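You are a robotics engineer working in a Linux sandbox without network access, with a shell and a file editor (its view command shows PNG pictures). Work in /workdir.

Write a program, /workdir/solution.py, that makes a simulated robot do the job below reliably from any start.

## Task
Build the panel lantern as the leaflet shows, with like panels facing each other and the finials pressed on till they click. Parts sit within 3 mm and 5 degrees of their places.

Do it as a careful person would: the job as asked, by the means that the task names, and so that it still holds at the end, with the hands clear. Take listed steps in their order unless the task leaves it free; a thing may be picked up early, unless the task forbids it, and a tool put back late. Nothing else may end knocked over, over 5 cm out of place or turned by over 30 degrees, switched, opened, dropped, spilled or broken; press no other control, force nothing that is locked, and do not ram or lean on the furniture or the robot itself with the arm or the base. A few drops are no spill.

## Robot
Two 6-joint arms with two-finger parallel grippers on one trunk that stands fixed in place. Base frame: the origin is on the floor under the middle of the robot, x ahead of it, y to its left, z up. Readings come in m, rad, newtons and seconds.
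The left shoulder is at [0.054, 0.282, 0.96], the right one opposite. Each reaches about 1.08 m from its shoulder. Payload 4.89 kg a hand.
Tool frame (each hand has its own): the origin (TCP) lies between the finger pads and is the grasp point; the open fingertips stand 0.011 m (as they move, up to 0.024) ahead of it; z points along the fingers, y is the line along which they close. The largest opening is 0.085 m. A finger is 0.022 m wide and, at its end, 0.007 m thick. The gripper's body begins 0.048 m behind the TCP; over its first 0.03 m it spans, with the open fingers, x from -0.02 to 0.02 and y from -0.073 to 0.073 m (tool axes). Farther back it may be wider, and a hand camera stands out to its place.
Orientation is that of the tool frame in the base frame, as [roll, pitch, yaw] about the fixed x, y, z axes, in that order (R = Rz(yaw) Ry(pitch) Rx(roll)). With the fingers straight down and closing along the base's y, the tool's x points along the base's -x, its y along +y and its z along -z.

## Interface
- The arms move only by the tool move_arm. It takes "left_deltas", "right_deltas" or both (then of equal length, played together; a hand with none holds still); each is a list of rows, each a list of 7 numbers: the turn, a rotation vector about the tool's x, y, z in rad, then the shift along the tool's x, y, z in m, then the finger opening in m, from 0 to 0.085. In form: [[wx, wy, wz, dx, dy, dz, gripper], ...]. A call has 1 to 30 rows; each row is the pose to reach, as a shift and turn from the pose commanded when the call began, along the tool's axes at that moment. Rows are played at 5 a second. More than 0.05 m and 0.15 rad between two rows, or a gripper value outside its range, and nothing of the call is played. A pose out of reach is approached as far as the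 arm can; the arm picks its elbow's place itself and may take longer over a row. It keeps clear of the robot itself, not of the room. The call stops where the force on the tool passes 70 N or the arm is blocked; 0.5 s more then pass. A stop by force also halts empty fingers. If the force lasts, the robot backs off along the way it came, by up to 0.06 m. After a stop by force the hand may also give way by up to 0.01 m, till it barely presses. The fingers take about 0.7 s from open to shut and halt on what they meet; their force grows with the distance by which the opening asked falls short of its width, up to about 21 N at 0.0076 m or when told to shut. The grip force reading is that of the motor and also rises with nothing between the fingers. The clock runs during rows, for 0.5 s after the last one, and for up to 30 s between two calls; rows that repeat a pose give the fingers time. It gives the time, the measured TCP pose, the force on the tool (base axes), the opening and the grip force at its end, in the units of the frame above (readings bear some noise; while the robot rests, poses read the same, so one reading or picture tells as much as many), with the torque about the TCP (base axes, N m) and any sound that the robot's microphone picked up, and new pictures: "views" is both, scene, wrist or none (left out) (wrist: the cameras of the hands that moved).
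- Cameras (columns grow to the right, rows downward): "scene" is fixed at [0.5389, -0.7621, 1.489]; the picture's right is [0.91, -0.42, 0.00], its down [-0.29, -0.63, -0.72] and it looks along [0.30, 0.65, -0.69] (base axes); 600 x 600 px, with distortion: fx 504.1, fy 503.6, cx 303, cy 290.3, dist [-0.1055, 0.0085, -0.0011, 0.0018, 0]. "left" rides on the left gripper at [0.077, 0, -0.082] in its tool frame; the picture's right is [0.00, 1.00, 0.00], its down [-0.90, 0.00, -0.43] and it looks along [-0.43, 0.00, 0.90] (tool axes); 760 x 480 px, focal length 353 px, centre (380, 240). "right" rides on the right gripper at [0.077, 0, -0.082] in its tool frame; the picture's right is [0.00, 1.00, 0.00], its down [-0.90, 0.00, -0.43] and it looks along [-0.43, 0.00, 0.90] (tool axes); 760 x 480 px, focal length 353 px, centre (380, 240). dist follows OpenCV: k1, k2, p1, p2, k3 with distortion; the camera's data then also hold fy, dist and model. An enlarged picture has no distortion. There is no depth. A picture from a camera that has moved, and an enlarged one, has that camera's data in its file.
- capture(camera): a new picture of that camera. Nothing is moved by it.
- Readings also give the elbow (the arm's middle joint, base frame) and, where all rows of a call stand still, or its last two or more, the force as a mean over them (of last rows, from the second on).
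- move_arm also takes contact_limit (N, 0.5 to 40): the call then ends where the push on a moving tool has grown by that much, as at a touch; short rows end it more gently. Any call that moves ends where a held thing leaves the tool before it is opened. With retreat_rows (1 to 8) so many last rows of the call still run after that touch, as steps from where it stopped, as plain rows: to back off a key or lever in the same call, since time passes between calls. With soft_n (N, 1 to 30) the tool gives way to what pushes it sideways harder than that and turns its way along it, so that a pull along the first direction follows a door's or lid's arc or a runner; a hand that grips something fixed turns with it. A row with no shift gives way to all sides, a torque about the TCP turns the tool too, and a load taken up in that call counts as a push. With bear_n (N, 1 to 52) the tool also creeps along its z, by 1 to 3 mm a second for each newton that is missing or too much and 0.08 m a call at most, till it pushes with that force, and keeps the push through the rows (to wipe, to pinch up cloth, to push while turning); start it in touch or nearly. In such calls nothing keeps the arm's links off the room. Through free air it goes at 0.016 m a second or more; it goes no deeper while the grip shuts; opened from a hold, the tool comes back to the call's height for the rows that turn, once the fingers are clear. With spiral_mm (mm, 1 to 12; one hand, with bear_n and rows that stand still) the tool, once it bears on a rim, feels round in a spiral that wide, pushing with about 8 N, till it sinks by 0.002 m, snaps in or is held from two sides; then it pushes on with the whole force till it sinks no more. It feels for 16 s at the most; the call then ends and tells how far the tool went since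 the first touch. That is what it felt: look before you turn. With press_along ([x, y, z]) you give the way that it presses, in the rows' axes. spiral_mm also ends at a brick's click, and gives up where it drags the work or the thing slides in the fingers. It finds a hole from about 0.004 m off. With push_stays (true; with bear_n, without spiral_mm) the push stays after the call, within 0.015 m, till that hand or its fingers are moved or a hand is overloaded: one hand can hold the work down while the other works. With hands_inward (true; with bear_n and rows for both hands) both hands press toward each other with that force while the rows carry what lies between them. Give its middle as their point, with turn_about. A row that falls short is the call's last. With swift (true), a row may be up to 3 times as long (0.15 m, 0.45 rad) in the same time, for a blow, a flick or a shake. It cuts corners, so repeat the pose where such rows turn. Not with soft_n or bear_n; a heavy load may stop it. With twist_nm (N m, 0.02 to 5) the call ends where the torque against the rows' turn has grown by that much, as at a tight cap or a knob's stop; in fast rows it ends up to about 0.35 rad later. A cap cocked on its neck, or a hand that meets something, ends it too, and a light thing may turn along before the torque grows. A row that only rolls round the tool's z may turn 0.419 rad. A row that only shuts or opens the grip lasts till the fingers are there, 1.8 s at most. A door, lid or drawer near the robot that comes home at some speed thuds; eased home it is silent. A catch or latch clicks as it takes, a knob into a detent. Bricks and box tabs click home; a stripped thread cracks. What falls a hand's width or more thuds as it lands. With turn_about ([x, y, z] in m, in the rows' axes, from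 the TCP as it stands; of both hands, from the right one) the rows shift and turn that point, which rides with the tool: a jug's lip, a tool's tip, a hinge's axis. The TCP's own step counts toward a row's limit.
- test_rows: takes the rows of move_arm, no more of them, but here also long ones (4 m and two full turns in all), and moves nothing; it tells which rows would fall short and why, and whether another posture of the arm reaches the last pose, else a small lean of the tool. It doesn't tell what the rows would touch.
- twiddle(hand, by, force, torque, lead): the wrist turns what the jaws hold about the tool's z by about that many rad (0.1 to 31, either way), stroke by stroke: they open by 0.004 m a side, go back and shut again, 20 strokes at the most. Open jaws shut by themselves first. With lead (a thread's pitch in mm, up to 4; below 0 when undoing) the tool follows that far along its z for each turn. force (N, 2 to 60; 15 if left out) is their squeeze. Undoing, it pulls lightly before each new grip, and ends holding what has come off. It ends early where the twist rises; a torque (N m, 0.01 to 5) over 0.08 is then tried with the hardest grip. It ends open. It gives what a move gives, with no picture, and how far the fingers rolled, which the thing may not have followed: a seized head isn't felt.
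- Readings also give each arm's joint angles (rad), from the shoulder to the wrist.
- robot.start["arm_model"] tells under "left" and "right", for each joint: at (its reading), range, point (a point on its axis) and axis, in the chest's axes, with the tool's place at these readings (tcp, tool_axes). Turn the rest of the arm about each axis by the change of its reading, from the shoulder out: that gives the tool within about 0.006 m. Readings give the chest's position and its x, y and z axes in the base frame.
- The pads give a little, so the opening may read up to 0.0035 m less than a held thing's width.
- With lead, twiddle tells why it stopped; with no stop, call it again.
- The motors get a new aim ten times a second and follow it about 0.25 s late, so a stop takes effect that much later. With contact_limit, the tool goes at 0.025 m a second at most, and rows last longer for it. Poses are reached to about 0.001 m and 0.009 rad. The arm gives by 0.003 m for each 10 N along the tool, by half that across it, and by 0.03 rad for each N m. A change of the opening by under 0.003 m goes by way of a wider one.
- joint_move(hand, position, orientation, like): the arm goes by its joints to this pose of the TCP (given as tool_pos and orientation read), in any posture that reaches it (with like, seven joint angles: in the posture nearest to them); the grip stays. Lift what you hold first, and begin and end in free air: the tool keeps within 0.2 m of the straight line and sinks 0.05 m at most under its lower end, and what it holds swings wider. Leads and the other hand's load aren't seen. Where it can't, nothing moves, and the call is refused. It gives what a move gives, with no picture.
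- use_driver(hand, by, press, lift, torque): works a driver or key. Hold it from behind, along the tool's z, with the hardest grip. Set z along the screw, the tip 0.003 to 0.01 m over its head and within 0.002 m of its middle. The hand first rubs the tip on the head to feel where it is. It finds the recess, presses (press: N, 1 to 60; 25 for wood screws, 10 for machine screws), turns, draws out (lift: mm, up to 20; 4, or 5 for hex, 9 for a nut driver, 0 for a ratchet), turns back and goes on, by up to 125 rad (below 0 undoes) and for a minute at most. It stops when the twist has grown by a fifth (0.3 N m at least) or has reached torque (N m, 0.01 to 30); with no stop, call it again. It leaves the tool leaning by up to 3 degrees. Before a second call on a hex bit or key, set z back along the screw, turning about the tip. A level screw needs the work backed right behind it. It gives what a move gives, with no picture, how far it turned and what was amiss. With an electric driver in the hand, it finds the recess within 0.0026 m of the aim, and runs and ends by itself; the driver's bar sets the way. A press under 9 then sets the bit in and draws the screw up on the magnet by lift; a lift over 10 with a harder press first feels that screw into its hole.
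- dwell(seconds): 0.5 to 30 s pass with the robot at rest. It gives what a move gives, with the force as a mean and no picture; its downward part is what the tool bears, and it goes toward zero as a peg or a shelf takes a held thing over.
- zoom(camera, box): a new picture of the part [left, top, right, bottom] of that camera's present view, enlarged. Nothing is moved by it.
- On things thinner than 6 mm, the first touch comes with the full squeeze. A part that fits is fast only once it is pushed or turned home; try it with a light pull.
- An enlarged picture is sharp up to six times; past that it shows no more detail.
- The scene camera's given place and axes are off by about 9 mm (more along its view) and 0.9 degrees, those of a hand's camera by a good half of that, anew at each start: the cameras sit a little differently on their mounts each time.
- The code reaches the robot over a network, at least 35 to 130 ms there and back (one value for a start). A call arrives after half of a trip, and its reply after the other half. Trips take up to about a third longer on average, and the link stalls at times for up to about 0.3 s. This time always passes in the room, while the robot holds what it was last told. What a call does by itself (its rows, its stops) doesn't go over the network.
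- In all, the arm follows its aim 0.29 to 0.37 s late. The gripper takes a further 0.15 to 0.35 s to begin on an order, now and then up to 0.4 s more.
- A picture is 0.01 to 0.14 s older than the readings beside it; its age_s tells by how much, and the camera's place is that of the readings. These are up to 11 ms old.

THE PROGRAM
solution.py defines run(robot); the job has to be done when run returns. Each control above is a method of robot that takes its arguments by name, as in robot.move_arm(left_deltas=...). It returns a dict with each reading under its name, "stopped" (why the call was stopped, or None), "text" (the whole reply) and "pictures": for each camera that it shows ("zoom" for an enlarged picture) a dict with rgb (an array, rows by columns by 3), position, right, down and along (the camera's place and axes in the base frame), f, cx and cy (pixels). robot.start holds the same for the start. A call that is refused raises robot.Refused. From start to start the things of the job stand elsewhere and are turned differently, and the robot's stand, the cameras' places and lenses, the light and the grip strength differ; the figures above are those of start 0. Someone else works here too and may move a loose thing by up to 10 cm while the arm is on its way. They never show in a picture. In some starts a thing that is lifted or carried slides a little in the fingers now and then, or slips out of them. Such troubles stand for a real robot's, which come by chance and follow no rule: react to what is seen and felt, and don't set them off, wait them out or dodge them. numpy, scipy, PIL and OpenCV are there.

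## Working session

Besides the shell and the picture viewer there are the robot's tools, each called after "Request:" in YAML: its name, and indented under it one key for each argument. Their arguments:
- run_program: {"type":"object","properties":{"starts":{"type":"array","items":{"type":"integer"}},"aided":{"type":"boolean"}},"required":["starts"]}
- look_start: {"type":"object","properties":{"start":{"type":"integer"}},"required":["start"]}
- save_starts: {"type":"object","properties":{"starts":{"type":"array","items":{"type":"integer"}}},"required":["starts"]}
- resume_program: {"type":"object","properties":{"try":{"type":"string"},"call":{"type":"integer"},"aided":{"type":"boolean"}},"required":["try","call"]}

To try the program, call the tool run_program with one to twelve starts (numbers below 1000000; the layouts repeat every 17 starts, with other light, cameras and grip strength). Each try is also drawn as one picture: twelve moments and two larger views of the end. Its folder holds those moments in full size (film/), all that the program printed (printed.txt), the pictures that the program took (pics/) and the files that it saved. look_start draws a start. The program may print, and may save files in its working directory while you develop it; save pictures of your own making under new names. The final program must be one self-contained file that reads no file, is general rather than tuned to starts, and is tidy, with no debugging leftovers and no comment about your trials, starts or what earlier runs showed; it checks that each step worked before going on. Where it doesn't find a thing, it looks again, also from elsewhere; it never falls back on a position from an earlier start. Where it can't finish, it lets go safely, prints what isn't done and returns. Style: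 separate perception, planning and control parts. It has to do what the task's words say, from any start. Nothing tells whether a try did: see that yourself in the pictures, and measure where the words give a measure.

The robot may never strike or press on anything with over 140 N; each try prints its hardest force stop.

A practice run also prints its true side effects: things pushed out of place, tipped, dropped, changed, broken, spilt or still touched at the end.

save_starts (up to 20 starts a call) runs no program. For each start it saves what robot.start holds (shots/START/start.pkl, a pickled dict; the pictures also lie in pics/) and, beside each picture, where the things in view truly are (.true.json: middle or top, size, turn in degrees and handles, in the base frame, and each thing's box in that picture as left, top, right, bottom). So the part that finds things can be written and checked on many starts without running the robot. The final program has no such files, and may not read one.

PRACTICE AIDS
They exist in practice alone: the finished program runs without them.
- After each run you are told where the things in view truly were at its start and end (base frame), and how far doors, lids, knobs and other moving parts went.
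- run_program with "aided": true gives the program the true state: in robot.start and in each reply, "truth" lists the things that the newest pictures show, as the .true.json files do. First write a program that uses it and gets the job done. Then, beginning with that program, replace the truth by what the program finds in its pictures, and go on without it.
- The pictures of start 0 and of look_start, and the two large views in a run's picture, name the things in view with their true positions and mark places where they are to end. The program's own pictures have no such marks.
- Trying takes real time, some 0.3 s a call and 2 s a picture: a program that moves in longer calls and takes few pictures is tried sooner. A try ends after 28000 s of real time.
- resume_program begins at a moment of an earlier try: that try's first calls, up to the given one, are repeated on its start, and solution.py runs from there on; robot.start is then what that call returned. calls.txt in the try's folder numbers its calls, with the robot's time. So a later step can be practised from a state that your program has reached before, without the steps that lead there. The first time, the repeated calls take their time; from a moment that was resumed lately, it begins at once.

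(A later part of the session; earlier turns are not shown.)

```bash
cd /workdir/work; ls -la . src; cat build.py; cat src/a_geometry.py src/b_parts.py
```

```text
.:
total 19420
drwxr-xr-x 3 agent agent    4096 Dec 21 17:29 .
drwxr-xr-x 7 agent agent    4096 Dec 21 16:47 ..
-rw-r--r-- 1 agent agent    2307 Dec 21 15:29 ba1.py
-rw-r--r-- 1 agent agent    9435 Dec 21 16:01 base.py
-rw-r--r-- 1 agent agent     290 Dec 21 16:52 build.py
-rw-r--r-- 1 agent agent   11880 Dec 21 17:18 cal.pkl
-rw-r--r-- 1 agent agent    1215 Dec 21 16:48 col1.py
-rw-r--r-- 1 agent agent  979582 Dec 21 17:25 d102.png
-rw-r--r-- 1 agent agent 1021979 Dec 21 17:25 d103.png
-rw-r--r-- 1 agent agent 1017904 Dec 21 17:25 d104.png
-rw-r--r-- 1 agent agent 1020276 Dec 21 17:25 d106.png
-rw-r--r-- 1 agent agent 1018916 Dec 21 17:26 d108.png
-rw-r--r-- 1 agent agent 1027419 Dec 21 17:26 d109.png
-rw-r--r-- 1 agent agent 1008282 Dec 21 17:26 d110.png
-rw-r--r-- 1 agent agent  989334 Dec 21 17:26 d111.png
-rw-r--r-- 1 agent agent 1012817 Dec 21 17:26 d112.png
-rw-r--r-- 1 agent agent 1002072 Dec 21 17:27 d114.png
-rw-r--r-- 1 agent agent 1046896 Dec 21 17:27 d117.png
-rw-r--r-- 1 agent agent 1008313 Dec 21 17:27 d118.png
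-rw-r--r-- 1 agent agent     235 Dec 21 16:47 data.py
-rw-r--r-- 1 agent agent    2132 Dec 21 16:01 e10.py
-rw-r--r-- 1 agent agent    1247 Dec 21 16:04 e11.py
-rw-r--r-- 1 agent agent    2260 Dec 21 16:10 e12.py
-rw-r--r-- 1 agent agent    1316 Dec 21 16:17 e13.py
-rw-r--r-- 1 agent agent    1441 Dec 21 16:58 e14.py
-rw-r--r-- 1 agent agent    1038 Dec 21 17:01 e15.py
-rw-r--r-- 1 agent agent    2232 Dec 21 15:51 e8.py
-rw-r--r-- 1 agent agent    2213 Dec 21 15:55 e9.py
-rw-r--r-- 1 agent agent    1114 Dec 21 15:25 kin.py
-rw-r--r-- 1 agent agent     746 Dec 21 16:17 layouts.py
-rw-r--r-- 1 agent agent  296795 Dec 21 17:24 m.png
-rw-r--r-- 1 agent agent 2353972 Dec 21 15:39 m0.png
-rw-r--r-- 1 agent agent 2354718 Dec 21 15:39 m1.png
-rw-r--r-- 1 agent agent 2479378 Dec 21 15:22 m2.png
-rw-r--r-- 1 agent agent     840 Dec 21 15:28 mont.py
-rw-r--r-- 1 agent agent     365 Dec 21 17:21 o1.txt
-rw-r--r-- 1 agent agent     367 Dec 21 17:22 o2.txt
-rw-r--r-- 1 agent agent     907 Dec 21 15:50 reach1.py
-rw-r--r-- 1 agent agent   57254 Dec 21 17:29 sol.py
drwxr-xr-x 2 agent agent    4096 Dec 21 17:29 src
-rw-r--r-- 1 agent agent    1308 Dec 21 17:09 t_bias.py
-rw-r--r-- 1 agent agent    1450 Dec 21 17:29 t_cal.py
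-rw-r--r-- 1 agent agent    1181 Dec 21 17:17 t_col.py
-rw-r--r-- 1 agent agent    1320 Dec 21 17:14 t_det.py
-rw-r--r-- 1 agent agent    2144 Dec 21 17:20 t_dim.py
-rw-r--r-- 1 agent agent    1985 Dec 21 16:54 t_gam.py
-rw-r--r-- 1 agent agent     483 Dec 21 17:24 t_ov.py
-rw-r--r-- 1 agent agent    2268 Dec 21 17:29 t_plan.py
-rw-r--r-- 1 agent agent    1244 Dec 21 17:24 t_sp.py
-rw-r--r-- 1 agent agent     754 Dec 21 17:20 t_sup.py
-rw-r--r-- 1 agent agent    2284 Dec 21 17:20 viz.py

src:
total 80
drwxr-xr-x 2 agent agent  4096 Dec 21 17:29 .
drwxr-xr-x 3 agent agent  4096 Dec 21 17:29 ..
-rw-r--r-- 1 agent agent  5485 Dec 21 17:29 a_geometry.py
-rw-r--r-- 1 agent agent 10438 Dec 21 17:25 b_parts.py
-rw-r--r-- 1 agent agent  5099 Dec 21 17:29 c1_robot.py
-rw-r--r-- 1 agent agent  1609 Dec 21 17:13 c2_scene.py
-rw-r--r-- 1 agent agent 10931 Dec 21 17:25 d1_views.py
-rw-r--r-- 1 agent agent  7827 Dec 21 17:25 d2_survey.py
-rw-r--r-- 1 agent agent 10466 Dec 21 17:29 e1_grasps.py
-rw-r--r-- 1 agent agent  5401 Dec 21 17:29 e2_paths.py
import glob,sys
src=''.join(open(f).read() for f in sorted(glob.glob('/workdir/work/src/[a-y]*.py'))).rstrip()+'\n'
open('/workdir/work/sol.py','w').write(src)
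if len(sys.argv)>1:
    for extra in sys.argv[2:]: src+='\n\n'+open(extra).read()
    open('/workdir/solution.py','w').write(src)
"""Builds the panel lantern: candle, chimney, posts, panels, crown, diffuser and finials.

The hand cameras are calibrated on the lantern's base and all parts are found by fitting their
edges to pictures. Each part is fetched with a planned grasp, measured in the hand just above its
place, felt into it with a light force and checked after the hand has let go.

Lengths are in metres, angles in degrees unless named otherwise, poses are 4 x 4 matrices.
"""
import itertools
from dataclasses import dataclass, field

import cv2
import numpy as np
from scipy import ndimage
from scipy.optimize import least_squares
from scipy.spatial.transform import Rotation

# ======================================================================================
# Geometry: poses and oriented boxes
# ======================================================================================

EX, EY, UP = np.eye(3)


def unit(v):
    return v / np.maximum(np.linalg.norm(v, axis=-1, keepdims=True), 1e-12)


def frame(origin=(0, 0, 0), axes=np.eye(3)):
    pose = np.tile(np.eye(4), (*np.shape(axes)[:-2], 1, 1))
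    pose[..., :3, :3], pose[..., :3, 3] = axes, origin
    return pose


def shift(x=0.0, y=0.0, z=0.0):
    return frame((x, y, z))


def turn(axis, degrees):
    return frame(axes=Rotation.from_rotvec(np.radians(degrees) * axis).as_matrix())


def apply(pose, points):
    return np.asarray(points) @ pose[:3, :3].T + pose[:3, 3]


def moved(poses, by):
    """The poses displaced by vectors given in the robot's base frame."""
    poses = np.array(poses)
    poses[..., :3, 3] += by
    return poses


def displacement(step):
    """The pose for a 6-vector of shift and rotation vector (rad)."""
    return frame(step[..., :3], Rotation.from_rotvec(step[..., 3:]).as_matrix())


def difference(a, b):
    """The 6-vector that leads from pose a to pose b, in a's axes."""
    step = np.linalg.solve(a, b)
    return np.concatenate([step[..., :3, 3], Rotation.from_matrix(step[..., :3, :3]).as_rotvec()], -1)


def angle_between(a, b):
    return np.degrees(np.arccos(np.clip(np.sum(unit(a) * unit(b), axis=-1), -1, 1)))


def ramp(value, low, high):
    return np.clip((value - low) / (high - low), 0, 1)


def box(centre, size, axes=np.eye(3)):
    """A set of one box. A box is five rows: its three axes, its centre and its half sizes."""
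    return np.vstack([axes.T, centre, np.multiply(size, 0.5)])[None]


def block(xs, ys, zs):
    spans = np.array([xs, ys, zs], float)
    return box(spans.mean(1), np.ptp(spans, axis=1))


def drum(radius, low, high):
    """An octagonal prism about the z axis, as four boxes."""
    size = (2 * radius * np.cos(np.pi / 8), 2 * radius * np.sin(np.pi / 8), high - low)
    return join(*(box((0, 0, (low + high) / 2), size, turn(UP, 45 * k)[:3, :3]) for k in range(4)))


def beams(start, end, side, width, depth):
    """Boxes between pairs of points; `side` is the direction in which they are `width` wide."""
    along = unit(end - start)
    half = np.stack(np.broadcast_arrays(np.linalg.norm(end - start, axis=-1), width, depth), -1) / 2
    return np.stack(np.broadcast_arrays(along, side, np.cross(along, side), (start + end) / 2, half), -2)


def join(*sets):
    return np.concatenate([np.zeros((0, 5, 3)), *sets])


def carried(boxes, poses):
    """The boxes as seen from outside the frames (one pose or a stack of them) that hold them."""
    out = np.broadcast_to(boxes, poses.shape[:-2] + boxes.shape).copy()
    out[..., :4, :] = boxes[:, :4] @ poses[..., None, :3, :3].swapaxes(-1, -2)
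    out[..., 3, :] += poses[..., None, :3, 3]
    return out


def corners(boxes):
    signs = np.array(list(itertools.product((-1, 1), repeat=3)))
    return (boxes[:, None, 3] + (signs * boxes[:, None, 4]) @ boxes[:, :3]).reshape(-1, 3)


def clearance(moving, fixed, cap=0.03):
    """For each of a stack of box sets, a lower bound (up to cap) of its distance from the fixed boxes."""
    flat = moving.reshape(len(moving) * moving.shape[1], 5, 3)
    span, fixed_span = (np.einsum('ni,nij->nj', b[:, 4], abs(b[:, :3])) for b in (flat, fixed))
    near = np.ones((len(flat), len(fixed)), bool)
    for k in range(3):
        near &= abs(flat[:, None, 3, k] - fixed[:, 3, k]) < span[:, None, k] + fixed_span[:, k] + cap
    first, second = np.nonzero(near)
    result = np.full(len(moving), cap)
    for at in range(0, len(first), 20000):
        a, b = flat[first[at:at + 20000]], fixed[second[at:at + 20000]]
        crossed = unit(np.cross(a[:, :3, None], b[:, None, :3]).reshape(-1, 9, 3) + 1e-7 * UP)
        axes = np.concatenate([a[:, :3], b[:, :3], crossed], 1)
        gap = abs(axes @ (a[:, 3] - b[:, 3])[..., None])
        for c in (a, b):
            gap -= abs(axes @ c[:, :3].swapaxes(1, 2)) @ c[:, 4, :, None]
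        np.minimum.at(result, first[at:at + 20000] // moving.shape[1], gap.max(axis=(1, 2)))
    return result


def hidden(eye, points, boxes, short=0.0015):
    """Whether a box lies on the way from the eye to each point, which is left `short` out."""
    rays = points - eye
    length = np.linalg.norm(rays, axis=1)
    origin = np.einsum('nij,nj->ni', boxes[:, :3], eye - boxes[:, 3])[..., None]
    speed = boxes[:, :3] @ (rays / length[:, None]).T
    speed[abs(speed) < 1e-9] = 1e-9
    middle, half = -origin / speed, boxes[:, 4, :, None] / abs(speed)
    enter, leave = (middle - half).max(1), (middle + half).min(1)
    return ((enter > 0) & (enter + 0.0005 < leave) & (enter < length - short)).any(0)


# ======================================================================================
# The kit: shapes of the parts and the plan of the board
# ======================================================================================

WOOD, WHITE, GOLD, BLUE, RED = range(5)


class Shape:
    """A part's solid (boxes) and its edges. Its frame is in the middle of its underside, z up."""

    def __init__(self, name, hue, symmetry, spacing=0.003):
        self.name, self.hue, self.spacing = name, hue, spacing
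        self.turns = np.array([turn(UP, 360 * k / symmetry) for k in range(symmetry)])
        self.boxes = join()
        self.creases = np.zeros((0, 14))  # point, tangent, two face normals, sharp, hue
        self.flanks = np.zeros((0, 5))  # radius, height, radial and axial normal, hue

    @property
    def height(self):
        return corners(self.boxes)[:, 2].max()

    def solid(self, *boxes):
        self.boxes = join(self.boxes, *boxes)
        return self

    def edge(self, points, tangents, normals_a, normals_b, hue, sharp=True):
        columns = np.broadcast_arrays(points, tangents, normals_a, normals_b)
        self.creases = np.vstack([self.creases, np.hstack([*columns, np.tile([sharp, hue], (len(points), 1))])])
        return self

    def line(self, a, b, normal_a, normal_b, hue=WOOD, spacing=None):
        a, b = np.array(a), np.array(b)
        count = max(2, round(np.linalg.norm(b - a) / (spacing or self.spacing)))
        return self.edge(a + np.outer((np.arange(count) + 0.75) / (count + 0.5), b - a), unit(b - a),
                         normal_a, normal_b, hue)

    def rim(self, half, height, facing, hue=WOOD, centre=(0, 0), hole=False, spacing=None):
        """The four edges of a level rectangle whose face looks up (facing 1) or down (-1)."""
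        middle, half = np.array([*centre, height]), np.r_[half * np.ones(2), 0]
        for out, along in ((EX, EY), (-EX, EY), (EY, EX), (-EY, EX)):
            self.line(middle + (out - along) * half, middle + (out + along) * half, facing * UP,
                      -out if hole else out, hue, spacing)
        return self

    def slab(self, half, low, high, hue=WOOD, underside=True):
        hx, hy = half * np.ones(2)
        self.solid(block((-hx, hx), (-hy, hy), (low, high))).rim(half, high, 1, hue)
        if underside:
            self.rim(half, low, -1, hue)
        for sx, sy in itertools.product((-1, 1), repeat=2):
            if high - low > 0.008:
                self.line((sx * hx, sy * hy, low), (sx * hx, sy * hy, high), sx * EX, sy * EY, hue)
        return self

    def circle(self, radius, height, below, above, hue, sharp=True, centre=(0, 0)):
        """A round edge between two faces, whose normals are given as (radial, axial)."""
        angles = np.linspace(0, 2 * np.pi, max(12, round(2 * np.pi * radius / min(self.spacing, 0.004))), False)
        out = np.c_[np.cos(angles), np.sin(angles), 0 * angles]
        return self.edge(radius * out + [*centre, height], np.cross(UP, out), below[0] * out + below[1] * UP,
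                         above[0] * out + above[1] * UP, hue, sharp)

    def lathe(self, profile, hue):
        """A turned surface from (radius, height) points that run upward."""
        profile = np.array(profile)
        steps = np.diff(profile, axis=0)
        normals = unit(steps[:, ::-1] * [1, -1])
        for start, step, normal in zip(profile, steps, normals):
            count = max(1, round(np.linalg.norm(step) / self.spacing))
            if abs(normal[0]) > 0.2:
                points = start + np.outer((np.arange(count) + 0.5) / count, step)
                self.flanks = np.vstack([self.flanks, np.c_[points, np.tile([*normal, hue], (count, 1))]])
        for (radius, height), below, above in zip(profile[1:], normals, normals[1:]):
            self.circle(radius, height, below, above, hue, sharp=below @ above < 0.5)
        return self

    def outline(self, eye):
        """The edge points that face the eye, each with the normal of its plane of sight (outward at
        the silhouette), its hue and whether it is on the silhouette."""
        points, tangents, a, b = (self.creases[:, k:k + 3] for k in (0, 3, 6, 9))
        sight = unit(eye - points)
        shows_a, shows_b = np.sum(a * sight, 1) > 0, np.sum(b * sight, 1) > 0
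        outer = shows_a != shows_b
        normals = np.cross(tangents, sight)
        keep = (outer | (shows_a & (self.creases[:, 12] > 0))) & (np.linalg.norm(normals, axis=1) > 0.2)
        normals = unit(normals) * np.sign(np.sum(normals * (a + b), 1) + 1e-12)[:, None]
        found = [np.c_[points, normals, self.creases[:, 13], outer][keep]]
        radius, height, radial, axial, hue = self.flanks.T
        cosine = (radial * radius - axial * (eye[2] - height)) / (radial * np.hypot(*eye[:2]) + 1e-9)
        for side in (-1, 1):
            angle = np.arctan2(eye[1], eye[0]) + side * np.arccos(np.clip(cosine, -1, 1))
            c, s = np.cos(angle), np.sin(angle)
            found.append(np.c_[radius * c, radius * s, height, radial * c, radial * s, axial, hue,
                               np.ones_like(c)][abs(cosine) < 0.9])
        found = np.vstack(found)
        return found[:, :3], found[:, 3:6], found[:, 6].astype(int), found[:, 7] > 0


PITCH = 0.058  # from the lantern's axis to the posts, in x and in y
QUADRANTS = ((1, -1), (1, 1), (-1, -1), (-1, 1))
TENON, SHOULDER, POST_HEIGHT = 0.020, 0.140, 0.162  # heights on a post
PANEL_WIDTH, PANEL_HEIGHT, PANEL_THICKNESS = 0.105, 0.119, 0.0024
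RING_HEIGHT, CROWN_HEIGHT, PLUG_HEIGHT = 0.008, 0.010, 0.008


def base_shape():
    """The base has its frame on its top face."""
    shape = Shape('base', WOOD, 4, 0.006).rim(0.075, 0, 1)
    shape.solid(block((-0.075, 0.075), (-0.075, 0.075), (-0.026, 0)), drum(0.0225, 0, RING_HEIGHT))
    for quadrant in QUADRANTS:
        shape.rim(0.0066, 0, 1, centre=np.multiply(quadrant, PITCH), hole=True, spacing=0.003)
    return shape


def crown_shape():
    shape = Shape('crown', WOOD, 4, 0.006).rim(0.075, CROWN_HEIGHT, 1).rim(0.075, 0, -1)
    shape.rim(0.0422, CROWN_HEIGHT, 1, hole=True)
    for quarter, quadrant in zip(shape.turns, QUADRANTS):
        shape.solid(carried(block((-0.075, 0.075), (0.042, 0.075), (0, CROWN_HEIGHT)), quarter))
        shape.circle(0.005, CROWN_HEIGHT, (-1, 0), (0, 1), WOOD, centre=np.multiply(quadrant, PITCH))
    return shape


def post_shape():
    shape = Shape('post', WOOD, 4, 0.005).slab(0.006, 0, TENON).slab(0.009, TENON, SHOULDER)
    for quarter, side in itertools.product(shape.turns, (-1, 1)):
        ends = apply(quarter, [(0.009, side * 0.0018, TENON), (0.009, side * 0.0018, SHOULDER)])
        shape.line(*ends, quarter[:3, 0], quarter[:3, 0], spacing=0.008)
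    shape.spacing = 0.002
    shape.lathe([(0.004, SHOULDER), (0.004, 0.158), (0.00275, POST_HEIGHT), (0, POST_HEIGHT)], WOOD)
    return shape.solid(drum(0.004, SHOULDER, POST_HEIGHT))


def panel_shape(name, hue):
    return Shape(name, hue, 2, 0.005).slab(np.array([PANEL_WIDTH, PANEL_THICKNESS]) / 2, 0, PANEL_HEIGHT, hue)


def candle_shape():
    """The candle's side takes the colour of what it stands on, so only its top counts as white."""
    shape = Shape('candle', WHITE, 24).lathe([(0, 0), (0.019, 0), (0.019, 0.0216)], WOOD)
    shape.circle(0.019, 0.0216, (1, 0), (0, 1), WHITE)
    shape.spacing = 0.002
    shape.lathe([(0.003, 0.0245), (0.0049, 0.0294), (0.0008, 0.0425)], GOLD)
    return shape.solid(drum(0.019, 0, 0.0216), box((0, 0, 0.0323), (0.005, 0.005, 0.0214)))


def chimney_shape():
    shape = Shape('chimney', WHITE, 24, 0.004).lathe([(0, 0), (0.0254, 0), (0.0254, 0.0748), (0, 0.0748)], WHITE)
    shape.circle(0.023, 0.0748, (-1, 0), (0, 1), WOOD).circle(0.023, 0, (0, -1), (-1, 0), WOOD)
    shape.turns = np.concatenate([shape.turns, shape.turns @ shift(z=0.0748) @ turn(EX, 180)])
    return shape.solid(drum(0.0254, 0, 0.0748))


def diffuser_shape():
    shape = Shape('diffuser', WHITE, 4, 0.004).slab(0.046, PLUG_HEIGHT, 0.0097, WHITE)
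    shape.spacing = 0.002
    shape.lathe([(0.006, 0.016), (0.0089, 0.016), (0.0089, 0.027), (0, 0.027)], GOLD)
    return shape.solid(block((-0.041, 0.041), (-0.041, 0.041), (0, PLUG_HEIGHT)), drum(0.0089, 0.016, 0.027))


def finial_shape():
    dome = [(0.01 * np.cos(a), 0.0148 + 0.01 * np.sin(a)) for a in np.linspace(0, np.pi / 2, 7)]
    shape = Shape('finial', GOLD, 24, 0.002).lathe([(0, 0), (0.01, 0), *dome], GOLD)
    return shape.solid(drum(0.01, 0, 0.018), box((0, 0, 0.0214), (0.005, 0.005, 0.0068)))


def leaflet_shape():
    """The leaflet leans back from its lower edge, whose middle is its origin."""
    slope = turn(EY, 36)
    shape = Shape('leaflet', WHITE, 1, 0.008)
    face, top = -slope[:3, 0], 0.3 * slope[:3, 2]
    shape.line(-0.21 * EY, 0.21 * EY, face, -unit(face + slope[:3, 2]), WHITE)
    for side in (-EY, EY):
        shape.line(0.21 * side, 0.21 * side + top, face, unit(0.1 * side - face), WHITE)
    return shape.solid(carried(block((0, 0.004), (-0.21, 0.21), (0, 0.33)), slope),
                       block((0.06, 0.2), (-0.21, 0.21), (0, 0.08)))


BASE, CROWN, POST, LEAFLET = base_shape(), crown_shape(), post_shape(), leaflet_shape()
CANDLE, CHIMNEY, DIFFUSER, FINIAL = candle_shape(), chimney_shape(), diffuser_shape(), finial_shape()
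BLUE_PANEL, RED_PANEL = panel_shape('blue panel', BLUE), panel_shape('red panel', RED)

# The board, in a frame on the middle of the base's top face.
TABLE_LEVEL, BOARD_LEVEL = -0.038, -0.026
TABLE_X, TABLE_Y = (-0.26, 0.28), (-0.62, 0.58)
BOARD_X, BOARD_Y = (-0.195, 0.095), (-0.41, 0.41)
RACK_X = [-0.1495 + 0.065 * k for k in range(4)]
CROWN_REST = shift(-0.005, -0.2, -0.014)
POST_RESTS = [shift(x, 0.3, -0.024) for x in RACK_X]
PANEL_RESTS = [shift(x, 0.19, BOARD_LEVEL) @ turn(UP, 90) for x in RACK_X]
GROUND = join(block((-1, 1), (-1.5, 1.5), (-0.2, TABLE_LEVEL)), block(BOARD_X, BOARD_Y, (TABLE_LEVEL, BOARD_LEVEL)))
HOLDERS = join(
    block((-0.085, 0.085), (-0.02, 0.02), (BOARD_LEVEL, -0.016)),
    block((-0.02, 0.02), (-0.085, 0.085), (BOARD_LEVEL, -0.016)),
    block((-0.17, 0.066), (0.284, 0.316), (BOARD_LEVEL, -0.004)),
    *(block((x - 0.008, x + 0.008), (0.145, 0.235), (BOARD_LEVEL, -0.01)) for x in RACK_X),
    *(block((-0.09, 0.08), (y - 0.005, y + 0.005), (BOARD_LEVEL, -0.012)) for y in (-0.236, -0.164)),
    *(box((-0.1505, y, -0.022), (0.006, 0.006, 0.008)) for y in (-0.28, -0.22, -0.16, -0.1)))
```

```bash
cd /workdir/work; cat src/c1_robot.py src/c2_scene.py src/d1_views.py
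```

```text
# ======================================================================================
# The robot's build: kinematics and bulk of an arm (the right one mirrors the left one)
# ======================================================================================

SIDES = {'left': 1, 'right': -1}
SHOULDER_POINT = np.array([0.06, 0.42, 0.96])
UPPER_ARM, FOREARM, WRIST_OFFSET, WRIST_LINK, HAND_LENGTH = 0.425, 0.392, 0.134, 0.1, 0.242
JOINT_LOW = np.array([-2.9, -1.6, -0.1, -1.08, 0.2, -2.9])
JOINT_HIGH = np.array([2.9, 1.9, 2.6, 4.7, 2.9, 2.9])
WIDE_OPEN, FINGER_WIDTH = 0.085, 0.022
FINGERS_DOWN = frame(axes=np.diag([-1.0, 1.0, -1.0]))
CAMERA_MOUNT = frame((0.077, 0, -0.082), np.array([[0, 1, 0], [-0.9025, 0, -0.4307], [-0.4307, 0, 0.9025]]).T)


def arm_plane(heading):
    out = np.stack([np.cos(heading), np.sin(heading), 0 * heading], -1)
    return out, np.cross(UP, out)


def joints_for(side, poses):
    """Joint angles (rad) for tool poses, and the length of reach left over (below 0: out of reach)."""
    mirror = np.array([1, SIDES[side], 1])
    x, z, tcp = (poses[..., :3, k] * mirror for k in (0, 2, 3))
    wrist = tcp - HAND_LENGTH * z - SHOULDER_POINT
    distance = np.maximum(np.hypot(wrist[..., 0], wrist[..., 1]), WRIST_OFFSET)
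    heading = np.arctan2(wrist[..., 1], wrist[..., 0]) + np.arcsin(WRIST_OFFSET / distance)
    out, across = arm_plane(heading)
    link = unit(np.cross(z, across))
    joint = wrist - WRIST_LINK * link
    ahead, height = np.sum(joint * out, -1), joint[..., 2]
    stretch = np.hypot(ahead, height)
    elbow = np.arccos(np.clip((stretch ** 2 - UPPER_ARM ** 2 - FOREARM ** 2) / (2 * UPPER_ARM * FOREARM), -1, 1))
    lift = np.arctan2(ahead, height) - np.arctan2(FOREARM * np.sin(elbow), UPPER_ARM + FOREARM * np.cos(elbow))
    joints = np.stack([-heading, lift, elbow, lift + elbow - np.arctan2(-link[..., 2], np.sum(link * out, -1)),
                       np.arccos(np.clip(-np.sum(z * across, -1), -1, 1)),
                       np.arctan2(np.sum(np.cross(link, x) * z, -1), -np.sum(link * x, -1))], -1)
    within = np.minimum(joints - JOINT_LOW, JOINT_HIGH - joints).min(-1)
    return joints, np.minimum(UPPER_ARM + FOREARM - stretch, 0.3 * within)


def posture(side, joints):
    """The tool poses for a stack of joint angles, and boxes round the forearm and the wrist."""
    q = joints.T[..., None]
    mirror = np.array([1, SIDES[side], 1])
    out, across = arm_plane(-joints[:, 0])
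    elbow = SHOULDER_POINT + UPPER_ARM * (np.sin(q[1]) * out + np.cos(q[1]) * UP)
    joint = elbow + FOREARM * (np.sin(q[1] + q[2]) * out + np.cos(q[1] + q[2]) * UP)
    link = np.cos(q[1] + q[2] - q[3]) * out - np.sin(q[1] + q[2] - q[3]) * UP
    bend = joint - WRIST_OFFSET * across
    wrist = bend + WRIST_LINK * link
    z = -across * np.cos(q[4]) - np.cross(link, across) * np.sin(q[4])
    x = np.cross(z, link) * np.sin(q[5]) - link * np.cos(q[5])
    poses = np.tile(np.eye(4), (len(joints), 1, 1))
    poses[:, :3] = np.stack([x * mirror, np.cross(z * mirror, x * mirror), z * mirror,
                             (wrist + HAND_LENGTH * z) * mirror], -1)
    links = np.stack([beams(elbow, joint, across, 0.1, 0.1),
                      beams(joint + 0.06 * across, bend, link, 0.085, 0.085),
                      beams(bend - 0.06 * link, wrist, across, 0.08, 0.08),
                      beams(wrist - 0.06 * z, wrist + 0.07 * z, link, 0.08, 0.08)], 1)
    links[:, :, :4] *= mirror
    return poses, links


def fingertips(opening):
    """How far the fingertips stand ahead of the tool's origin."""
    return 0.024 - 0.013 * (opening / WIDE_OPEN) ** 2


def finger_boxes(opening):
    """The outer halves of the fingers, in the tool's frame."""
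    tip, face, across = fingertips(opening), opening / 2, (-FINGER_WIDTH / 2, FINGER_WIDTH / 2)
    return join(*(block(across, (s * face, s * (face + thickness)), (tip - back, tip - front))
                  for s in (-1, 1) for thickness, front, back in ((0.007, 0, 0.037), (0.013, 0.007, 0.045))))


def hand_boxes(opening):
    """The rest of the gripper, and its camera."""
    tip, face = fingertips(opening), opening / 2
    boxes = [drum(0.039, -0.18, -0.085), block((-0.02, 0.02), (-0.04, 0.04), (-0.09, -0.051)),
             block((0.068, 0.102), (-0.02, 0.02), (-0.112, -0.078)),
             block((0.03, 0.08), (-0.01, 0.01), (-0.118, -0.094)),
             block((-0.058, -0.03), (-0.02, 0.02), (-0.118, -0.08))]
    for s in (-1, 1):
        root, knuckle = np.array([0, s * (face + 0.012), tip - 0.042]), np.array([0, s * (0.056 + 0.2 * face), -0.068])
        boxes += [beams(root, knuckle, EX, 0.028, 0.02)[None],
                  beams(root, np.array([0, s * 0.014, -0.07]), EX, 0.038, 0.012)[None],
                  block((-0.014, 0.014), (s * 0.03, knuckle[1] + s * 0.008), (-0.09, -0.06))]
    return join(*boxes)


def arm_boxes(side, poses, rigid):
    """The arm's bulk at a stack of tool poses; `rigid` are the boxes that ride with the tool."""
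    return np.concatenate([posture(side, joints_for(side, poses)[0])[1], carried(rigid, poses)], 1)


# ======================================================================================
# The scene: what is known to stand where
# ======================================================================================

@dataclass(eq=False)
class Part:
    shape: Shape
    pose: np.ndarray

    @property
    def boxes(self):
        return carried(self.shape.boxes, self.pose)

    @property
    def middle(self):
        return apply(self.pose, UP * self.shape.height / 2)

    @property
    def points(self):
        """The corners of a box round the part, and its middle."""
        own = corners(self.shape.boxes)
        return np.vstack([apply(self.pose, corners(block(*zip(own.min(0), own.max(0))))), self.middle])


class Scene:
    def __init__(self, site):
        self.site = site
        self.base = Part(BASE, site)
        self.parts = [self.base]
        self.built = {}  # (shape, number of its place) -> part

    def loose(self, shape):
        return [part for part in self.parts if part.shape is shape and part not in self.built.values()]

    def things(self, *without):
        return join(carried(HOLDERS, self.site), *(part.boxes for part in self.parts if part not in without))

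    def obstacles(self, *without):
        return join(carried(GROUND, self.site), self.things(*without))

    def floor(self, x, y):
        """The points on the board or the table at these places of the board's plan."""
        on_board = (x > BOARD_X[0]) & (x < BOARD_X[1]) & (abs(y) < BOARD_Y[1])
        return apply(self.site, np.stack([x, y, np.where(on_board, BOARD_LEVEL, TABLE_LEVEL)], -1))


# ======================================================================================
# Perception: pictures, and fitting a shape's edges to them
# ======================================================================================

TABLE_COLOUR, BOARD_COLOUR = np.array([165.0, 103.0, 88.0]), np.array([204.0, 200.0, 159.0])
GAMMA = 2.2


class Camera:
    """What is learnt about a hand's camera: its colour balance, the error of its mount, and the
    offset that takes its arm's readings into the frame that both arms share."""

    def __init__(self):
        self.gain, self.error, self.offset = np.ones(3), np.eye(4), np.eye(4)

    def balance(self, rgb):
        """Scales the colours so that the red table top, and then the pale board, look as they are."""
        pixels = rgb[::3, ::3].reshape(-1, 3).astype(float)
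        table = (pixels[:, 0] > 1.25 * pixels[:, 1:].max(1)) & (pixels[:, 0] > 0.4 * np.median(pixels))
        if table.sum() > 300:
            self.gain = TABLE_COLOUR / np.median(pixels[table], axis=0)
        greener, bluer, bright = tints(pixels * self.gain)
        board = (abs(greener) < 0.12) & (abs(bluer + 0.23) < 0.11) & (bright > 150)
        if board.sum() > 300:
            self.gain = BOARD_COLOUR / np.median(pixels[board], axis=0)


class View:
    """A picture, with the boxes of the robot that may have been in front of things."""

    def __init__(self, picture, camera, robot_boxes):
        self.rgb, self.camera, self.robot_boxes = np.ascontiguousarray(picture['rgb'], np.uint8), camera, robot_boxes
        axes = np.column_stack([picture[name] for name in ('right', 'down', 'along')])
        self.given_pose = frame(picture['position'], Rotation.from_matrix(axes).as_matrix())
        self.focal, self.centre = picture['f'], np.array([picture['cx'], picture['cy']]) - 0.5

    @property
    def pose(self):
        return self.camera.offset @ self.given_pose @ self.camera.error

    @property
    def eye(self):
        return self.pose[:3, 3]

    def project(self, points, border=2):
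        """Pixels, depths and whether the points are in the picture."""
        local = apply(np.linalg.inv(self.pose), points)
        pixels = self.centre + self.focal * local[..., :2] / np.maximum(local[..., 2:], 1e-3)
        inside = ((pixels > border) & (pixels < np.array(self.rgb.shape[1::-1]) - 1 - border)).all(-1)
        return pixels, local[..., 2], inside & (local[..., 2] > 0.02)

    def light(self, pixels):
        """Balanced linear light at a 2-d array of pixels. Blurred edges keep their place in it."""
        table = (np.arange(256)[:, None, None] * self.camera.gain) ** GAMMA
        return cv2.remap(cv2.LUT(self.rgb, table.astype(np.float32)), pixels.astype(np.float32), None,
                         cv2.INTER_LINEAR, borderMode=cv2.BORDER_REPLICATE)

    def colours(self, pixels):
        return self.light(pixels) ** (1 / GAMMA)

    def uncovered(self, points, boxes):
        """The points' pixels, and whether these are in the picture and show none of the boxes."""
        mask = np.zeros(self.rgb.shape[:2], np.uint8)
        ends = corners(join(boxes, self.robot_boxes)).reshape(-1, 8, 1, 3)
        ahead = self.project(ends)[1][..., None] - 0.01
        cuts = np.clip(ahead / (ahead - ahead.swapaxes(1, 2) + 1e-12), 0, 1)
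        outlines, depths, _ = self.project((ends + cuts * (ends.swapaxes(1, 2) - ends)).reshape(-1, 64, 3))
        for outline, in_front in zip(outlines, depths > 0.009):
            if in_front.any():
                cv2.fillConvexPoly(mask, cv2.convexHull(outline[in_front].astype(np.int32)), 1)
        pixels, _, inside = self.project(points)
        mask = cv2.remap(cv2.dilate(mask, np.ones((5, 5))), pixels.astype(np.float32), None, cv2.INTER_NEAREST)
        return pixels, inside & (mask == 0)


def tints(colours):
    """Log ratios of green to red and of blue to green, and the brightness."""
    red, green, blue = np.moveaxis(colours + 4, -1, 0)
    return np.log(green / red), np.log(blue / green), colours.max(-1)


def likeness(colours, hue):
    """How well colours match the material, from 0 to 1."""
    greener, bluer, bright = tints(colours)
    if hue == WHITE:
        return ramp(bluer, -0.19, -0.11) * ramp(abs(greener - 0.04), 0.2, 0.12) * ramp(bright, 60, 100)
    if hue == GOLD:
        return ramp(bluer, -0.5, -0.8) * ramp(greener, -0.55, -0.4)
    if hue == BLUE:
        return ramp(greener, 0.2, 0.5)
    if hue == RED:
        return ramp(greener, -0.3, -0.6) * ramp(bluer, 0.05, 0.25)
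    return ramp(abs(greener + 0.03), 0.16, 0.09) * ramp(abs(bluer + 0.28), 0.18, 0.11)


@dataclass
class Trace:
    """Edge points of a shape in pictures, each with the picture's edges across it."""
    slopes: np.ndarray  # pixels across the edge for each unit of the six pose parameters
    offsets: np.ndarray  # where the picture's edges lie, in pixels
    strengths: np.ndarray  # how well each of them suits, from 0 to 1
    blur: np.ndarray  # pixels within which a well fitted edge lies
    outer: np.ndarray

    def support(self, steps, widths):
        """The support of each edge point by each of its picture edges, after steps of the pose."""
        miss = (steps @ self.slopes.T)[..., None] - self.offsets
        return self.strengths * np.exp(-0.5 * (miss / widths[:, None]) ** 2)


def trace(shape, pose, view, obstacles, pivot, sigma, share, peaks=6):
    """Looks across the shape's visible edges, as far as this share of the pose's uncertainty asks for."""
    points, normals, hues, outer = shape.outline(apply(np.linalg.inv(pose), view.eye))
    points, normals = apply(pose, points), normals @ pose[:3, :3].T
    pixels, depths, inside = view.project(points, 4)
    blockers = join(obstacles, view.robot_boxes, carried(shape.boxes, pose))
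    seen = np.flatnonzero(inside)
    seen = seen[~hidden(view.eye, points[seen], blockers)]
    if len(seen) < 5:
        return None
    points, normals, hues, outer, pixels, depths = (a[seen] for a in (points, normals, hues, outer, pixels, depths))
    flat = normals @ view.pose[:3, :2]
    across, scale = unit(flat), view.focal / depths
    rate = normals * (scale / np.linalg.norm(flat, axis=1))[:, None]
    slopes = np.c_[rate @ pivot[:3, :3], np.cross(points - pivot[:3, 3], rate) @ pivot[:3, :3]] * sigma

    reach = 3 * share * np.linalg.norm(slopes, axis=1) + 3
    half = int(min(reach.max(), 90)) + 4
    scan = np.arange(-half, half + 1)
    line = pixels[:, None] + scan[:, None] * across[:, None]
    along = (across[:, ::-1] * [1, -1] * np.clip(0.0004 * scale, 0.5, 1.5)[:, None])[:, None]
    light = view.light(np.vstack([line + k * along for k in range(-2, 3)])).reshape(5, *line.shape[:2], 3).mean(0)
    colours = light ** (1 / GAMMA)
    gradient = np.linalg.norm(ndimage.gaussian_filter1d(light, 0.9, axis=1, order=1), axis=2)
    before, here, after = gradient[:, 3:-5], gradient[:, 4:-4], gradient[:, 5:-3]
    offsets = scan[4:-4] + 0.5 * (after - before) / np.maximum(2 * here - before - after, 1e-9)
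    contrast = here / (GAMMA * (colours[:, 4:-4].mean(2) + 20) ** GAMMA)
    strengths = ramp(contrast, 0.008, 0.03) * (0.3 + 0.7 * contrast / (contrast + 0.05))
    strengths *= (here > before) & (here >= after) & (abs(scan[4:-4]) < reach[:, None])
    for hue in set(hues) - {WOOD}:
        match = likeness(colours, hue)
        inner, beyond = np.maximum(match[:, :-8], match[:, 2:-6]), np.minimum(match[:, 8:], match[:, 6:-2])
        suits = np.where(outer[:, None], (0.2 + 0.8 * inner) * (1 - 0.6 * beyond), 0.15 + 0.35 * inner)
        strengths *= np.where(hues[:, None] == hue, suits, 1)
    best = np.argsort(-strengths, axis=1)[:, :peaks]
    return Trace(slopes, np.clip(np.take_along_axis(offsets, best, 1), -half, half),
                 np.take_along_axis(strengths, best, 1), np.hypot(0.6, 0.0002 * scale), outer)


def align(edges, so_far, share, rng):
    """The step of the pose, in units of its uncertainty, that lays the edges best on the pictures."""
    spread = share * np.linalg.norm(edges.slopes, axis=1)
    steps = np.zeros((1, 6))
    if np.median(spread / edges.blur) > 1:
        trials = np.vstack([steps, share * rng.normal(size=(2500, 6)) * rng.uniform(0.5, 1.5, (2500, 1))])
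        some = rng.permutation(len(spread))[:250]
        grid = np.linspace(-4, 4, 81) * spread[some, None]
        miss = (grid[..., None] - edges.offsets[some, None]) / np.hypot(0.3 * spread, edges.blur)[some, None, None]
        table = (edges.strengths[some, None] * np.exp(-0.5 * miss ** 2)).max(2)
        cells = np.clip(np.rint(trials @ edges.slopes[some].T * (10 / (spread[some] + 1e-9)) + 40), 0, 80)
        votes = table[np.arange(len(some)), cells.astype(int)].mean(1) - 0.004 * np.sum((trials + so_far) ** 2, 1)
        steps = np.vstack([steps, trials[np.argsort(-votes)[:15]]])
    for narrowing in (0.3, 0.3, 0.22, 0.16, 0.11, 0.08, 0.05, 0.03, 0, 0):
        widths = np.hypot(narrowing * spread, edges.blur)
        weights = edges.support(steps, widths)
        weights = weights / (weights.sum(2, keepdims=True) + 0.2) / (4 * widths[:, None] ** 2)
        information = (edges.slopes.T * weights.sum(2)[:, None]) @ edges.slopes
        pull = (weights * edges.offsets).sum(2) @ edges.slopes - so_far
        steps = np.linalg.solve(information + np.eye(6), pull[..., None])[..., 0]
    votes = edges.support(steps, 1.3 * edges.blur).max(2).mean(1) - 0.004 * np.sum((steps + so_far) ** 2, 1)
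    return steps[np.argmax(votes)], information[np.argmax(votes)]


@dataclass
class Fit:
    pose: np.ndarray
    score: float = 0.0  # share of the silhouette that the pictures bear out
    count: int = 0  # edge points in view
    information: np.ndarray = field(default_factory=lambda: np.zeros((6, 6)))  # in the pivot's axes


def fit(shape, guess, views, obstacles, metres, degrees, pivot=None):
    """Fits a shape to the views. The guess is uncertain by so many metres along, and degrees about,
    the axes of the pivot (the guess itself unless given)."""
    pivot = guess if pivot is None else pivot
    sigma = np.r_[np.multiply(metres, np.ones(3)), np.radians(degrees) * np.ones(3)]
    rng = np.random.default_rng(0)
    pose, so_far = guess, np.zeros(6)
    for share in (1, 0.3, 0.05):
        traces = [vars(t).values() for view in views if (t := trace(shape, pose, view, obstacles, pivot, sigma, share))]
        if not traces:
            return Fit(guess)
        edges = Trace(*map(np.concatenate, zip(*traces)))
        step, information = align(edges, so_far, share, rng)
        pose = pivot @ displacement(step * sigma) @ np.linalg.solve(pivot, pose)
        pivot, so_far = moved(pivot, pivot[:3, :3] @ (step * sigma)[:3]), so_far + step
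    support = edges.support(step, 1.6 * edges.blur).max(1)
    score = np.average(support, weights=np.where(edges.outer, 1, 0.2))
    return Fit(pose, score, len(support), information / np.outer(sigma, sigma))
```

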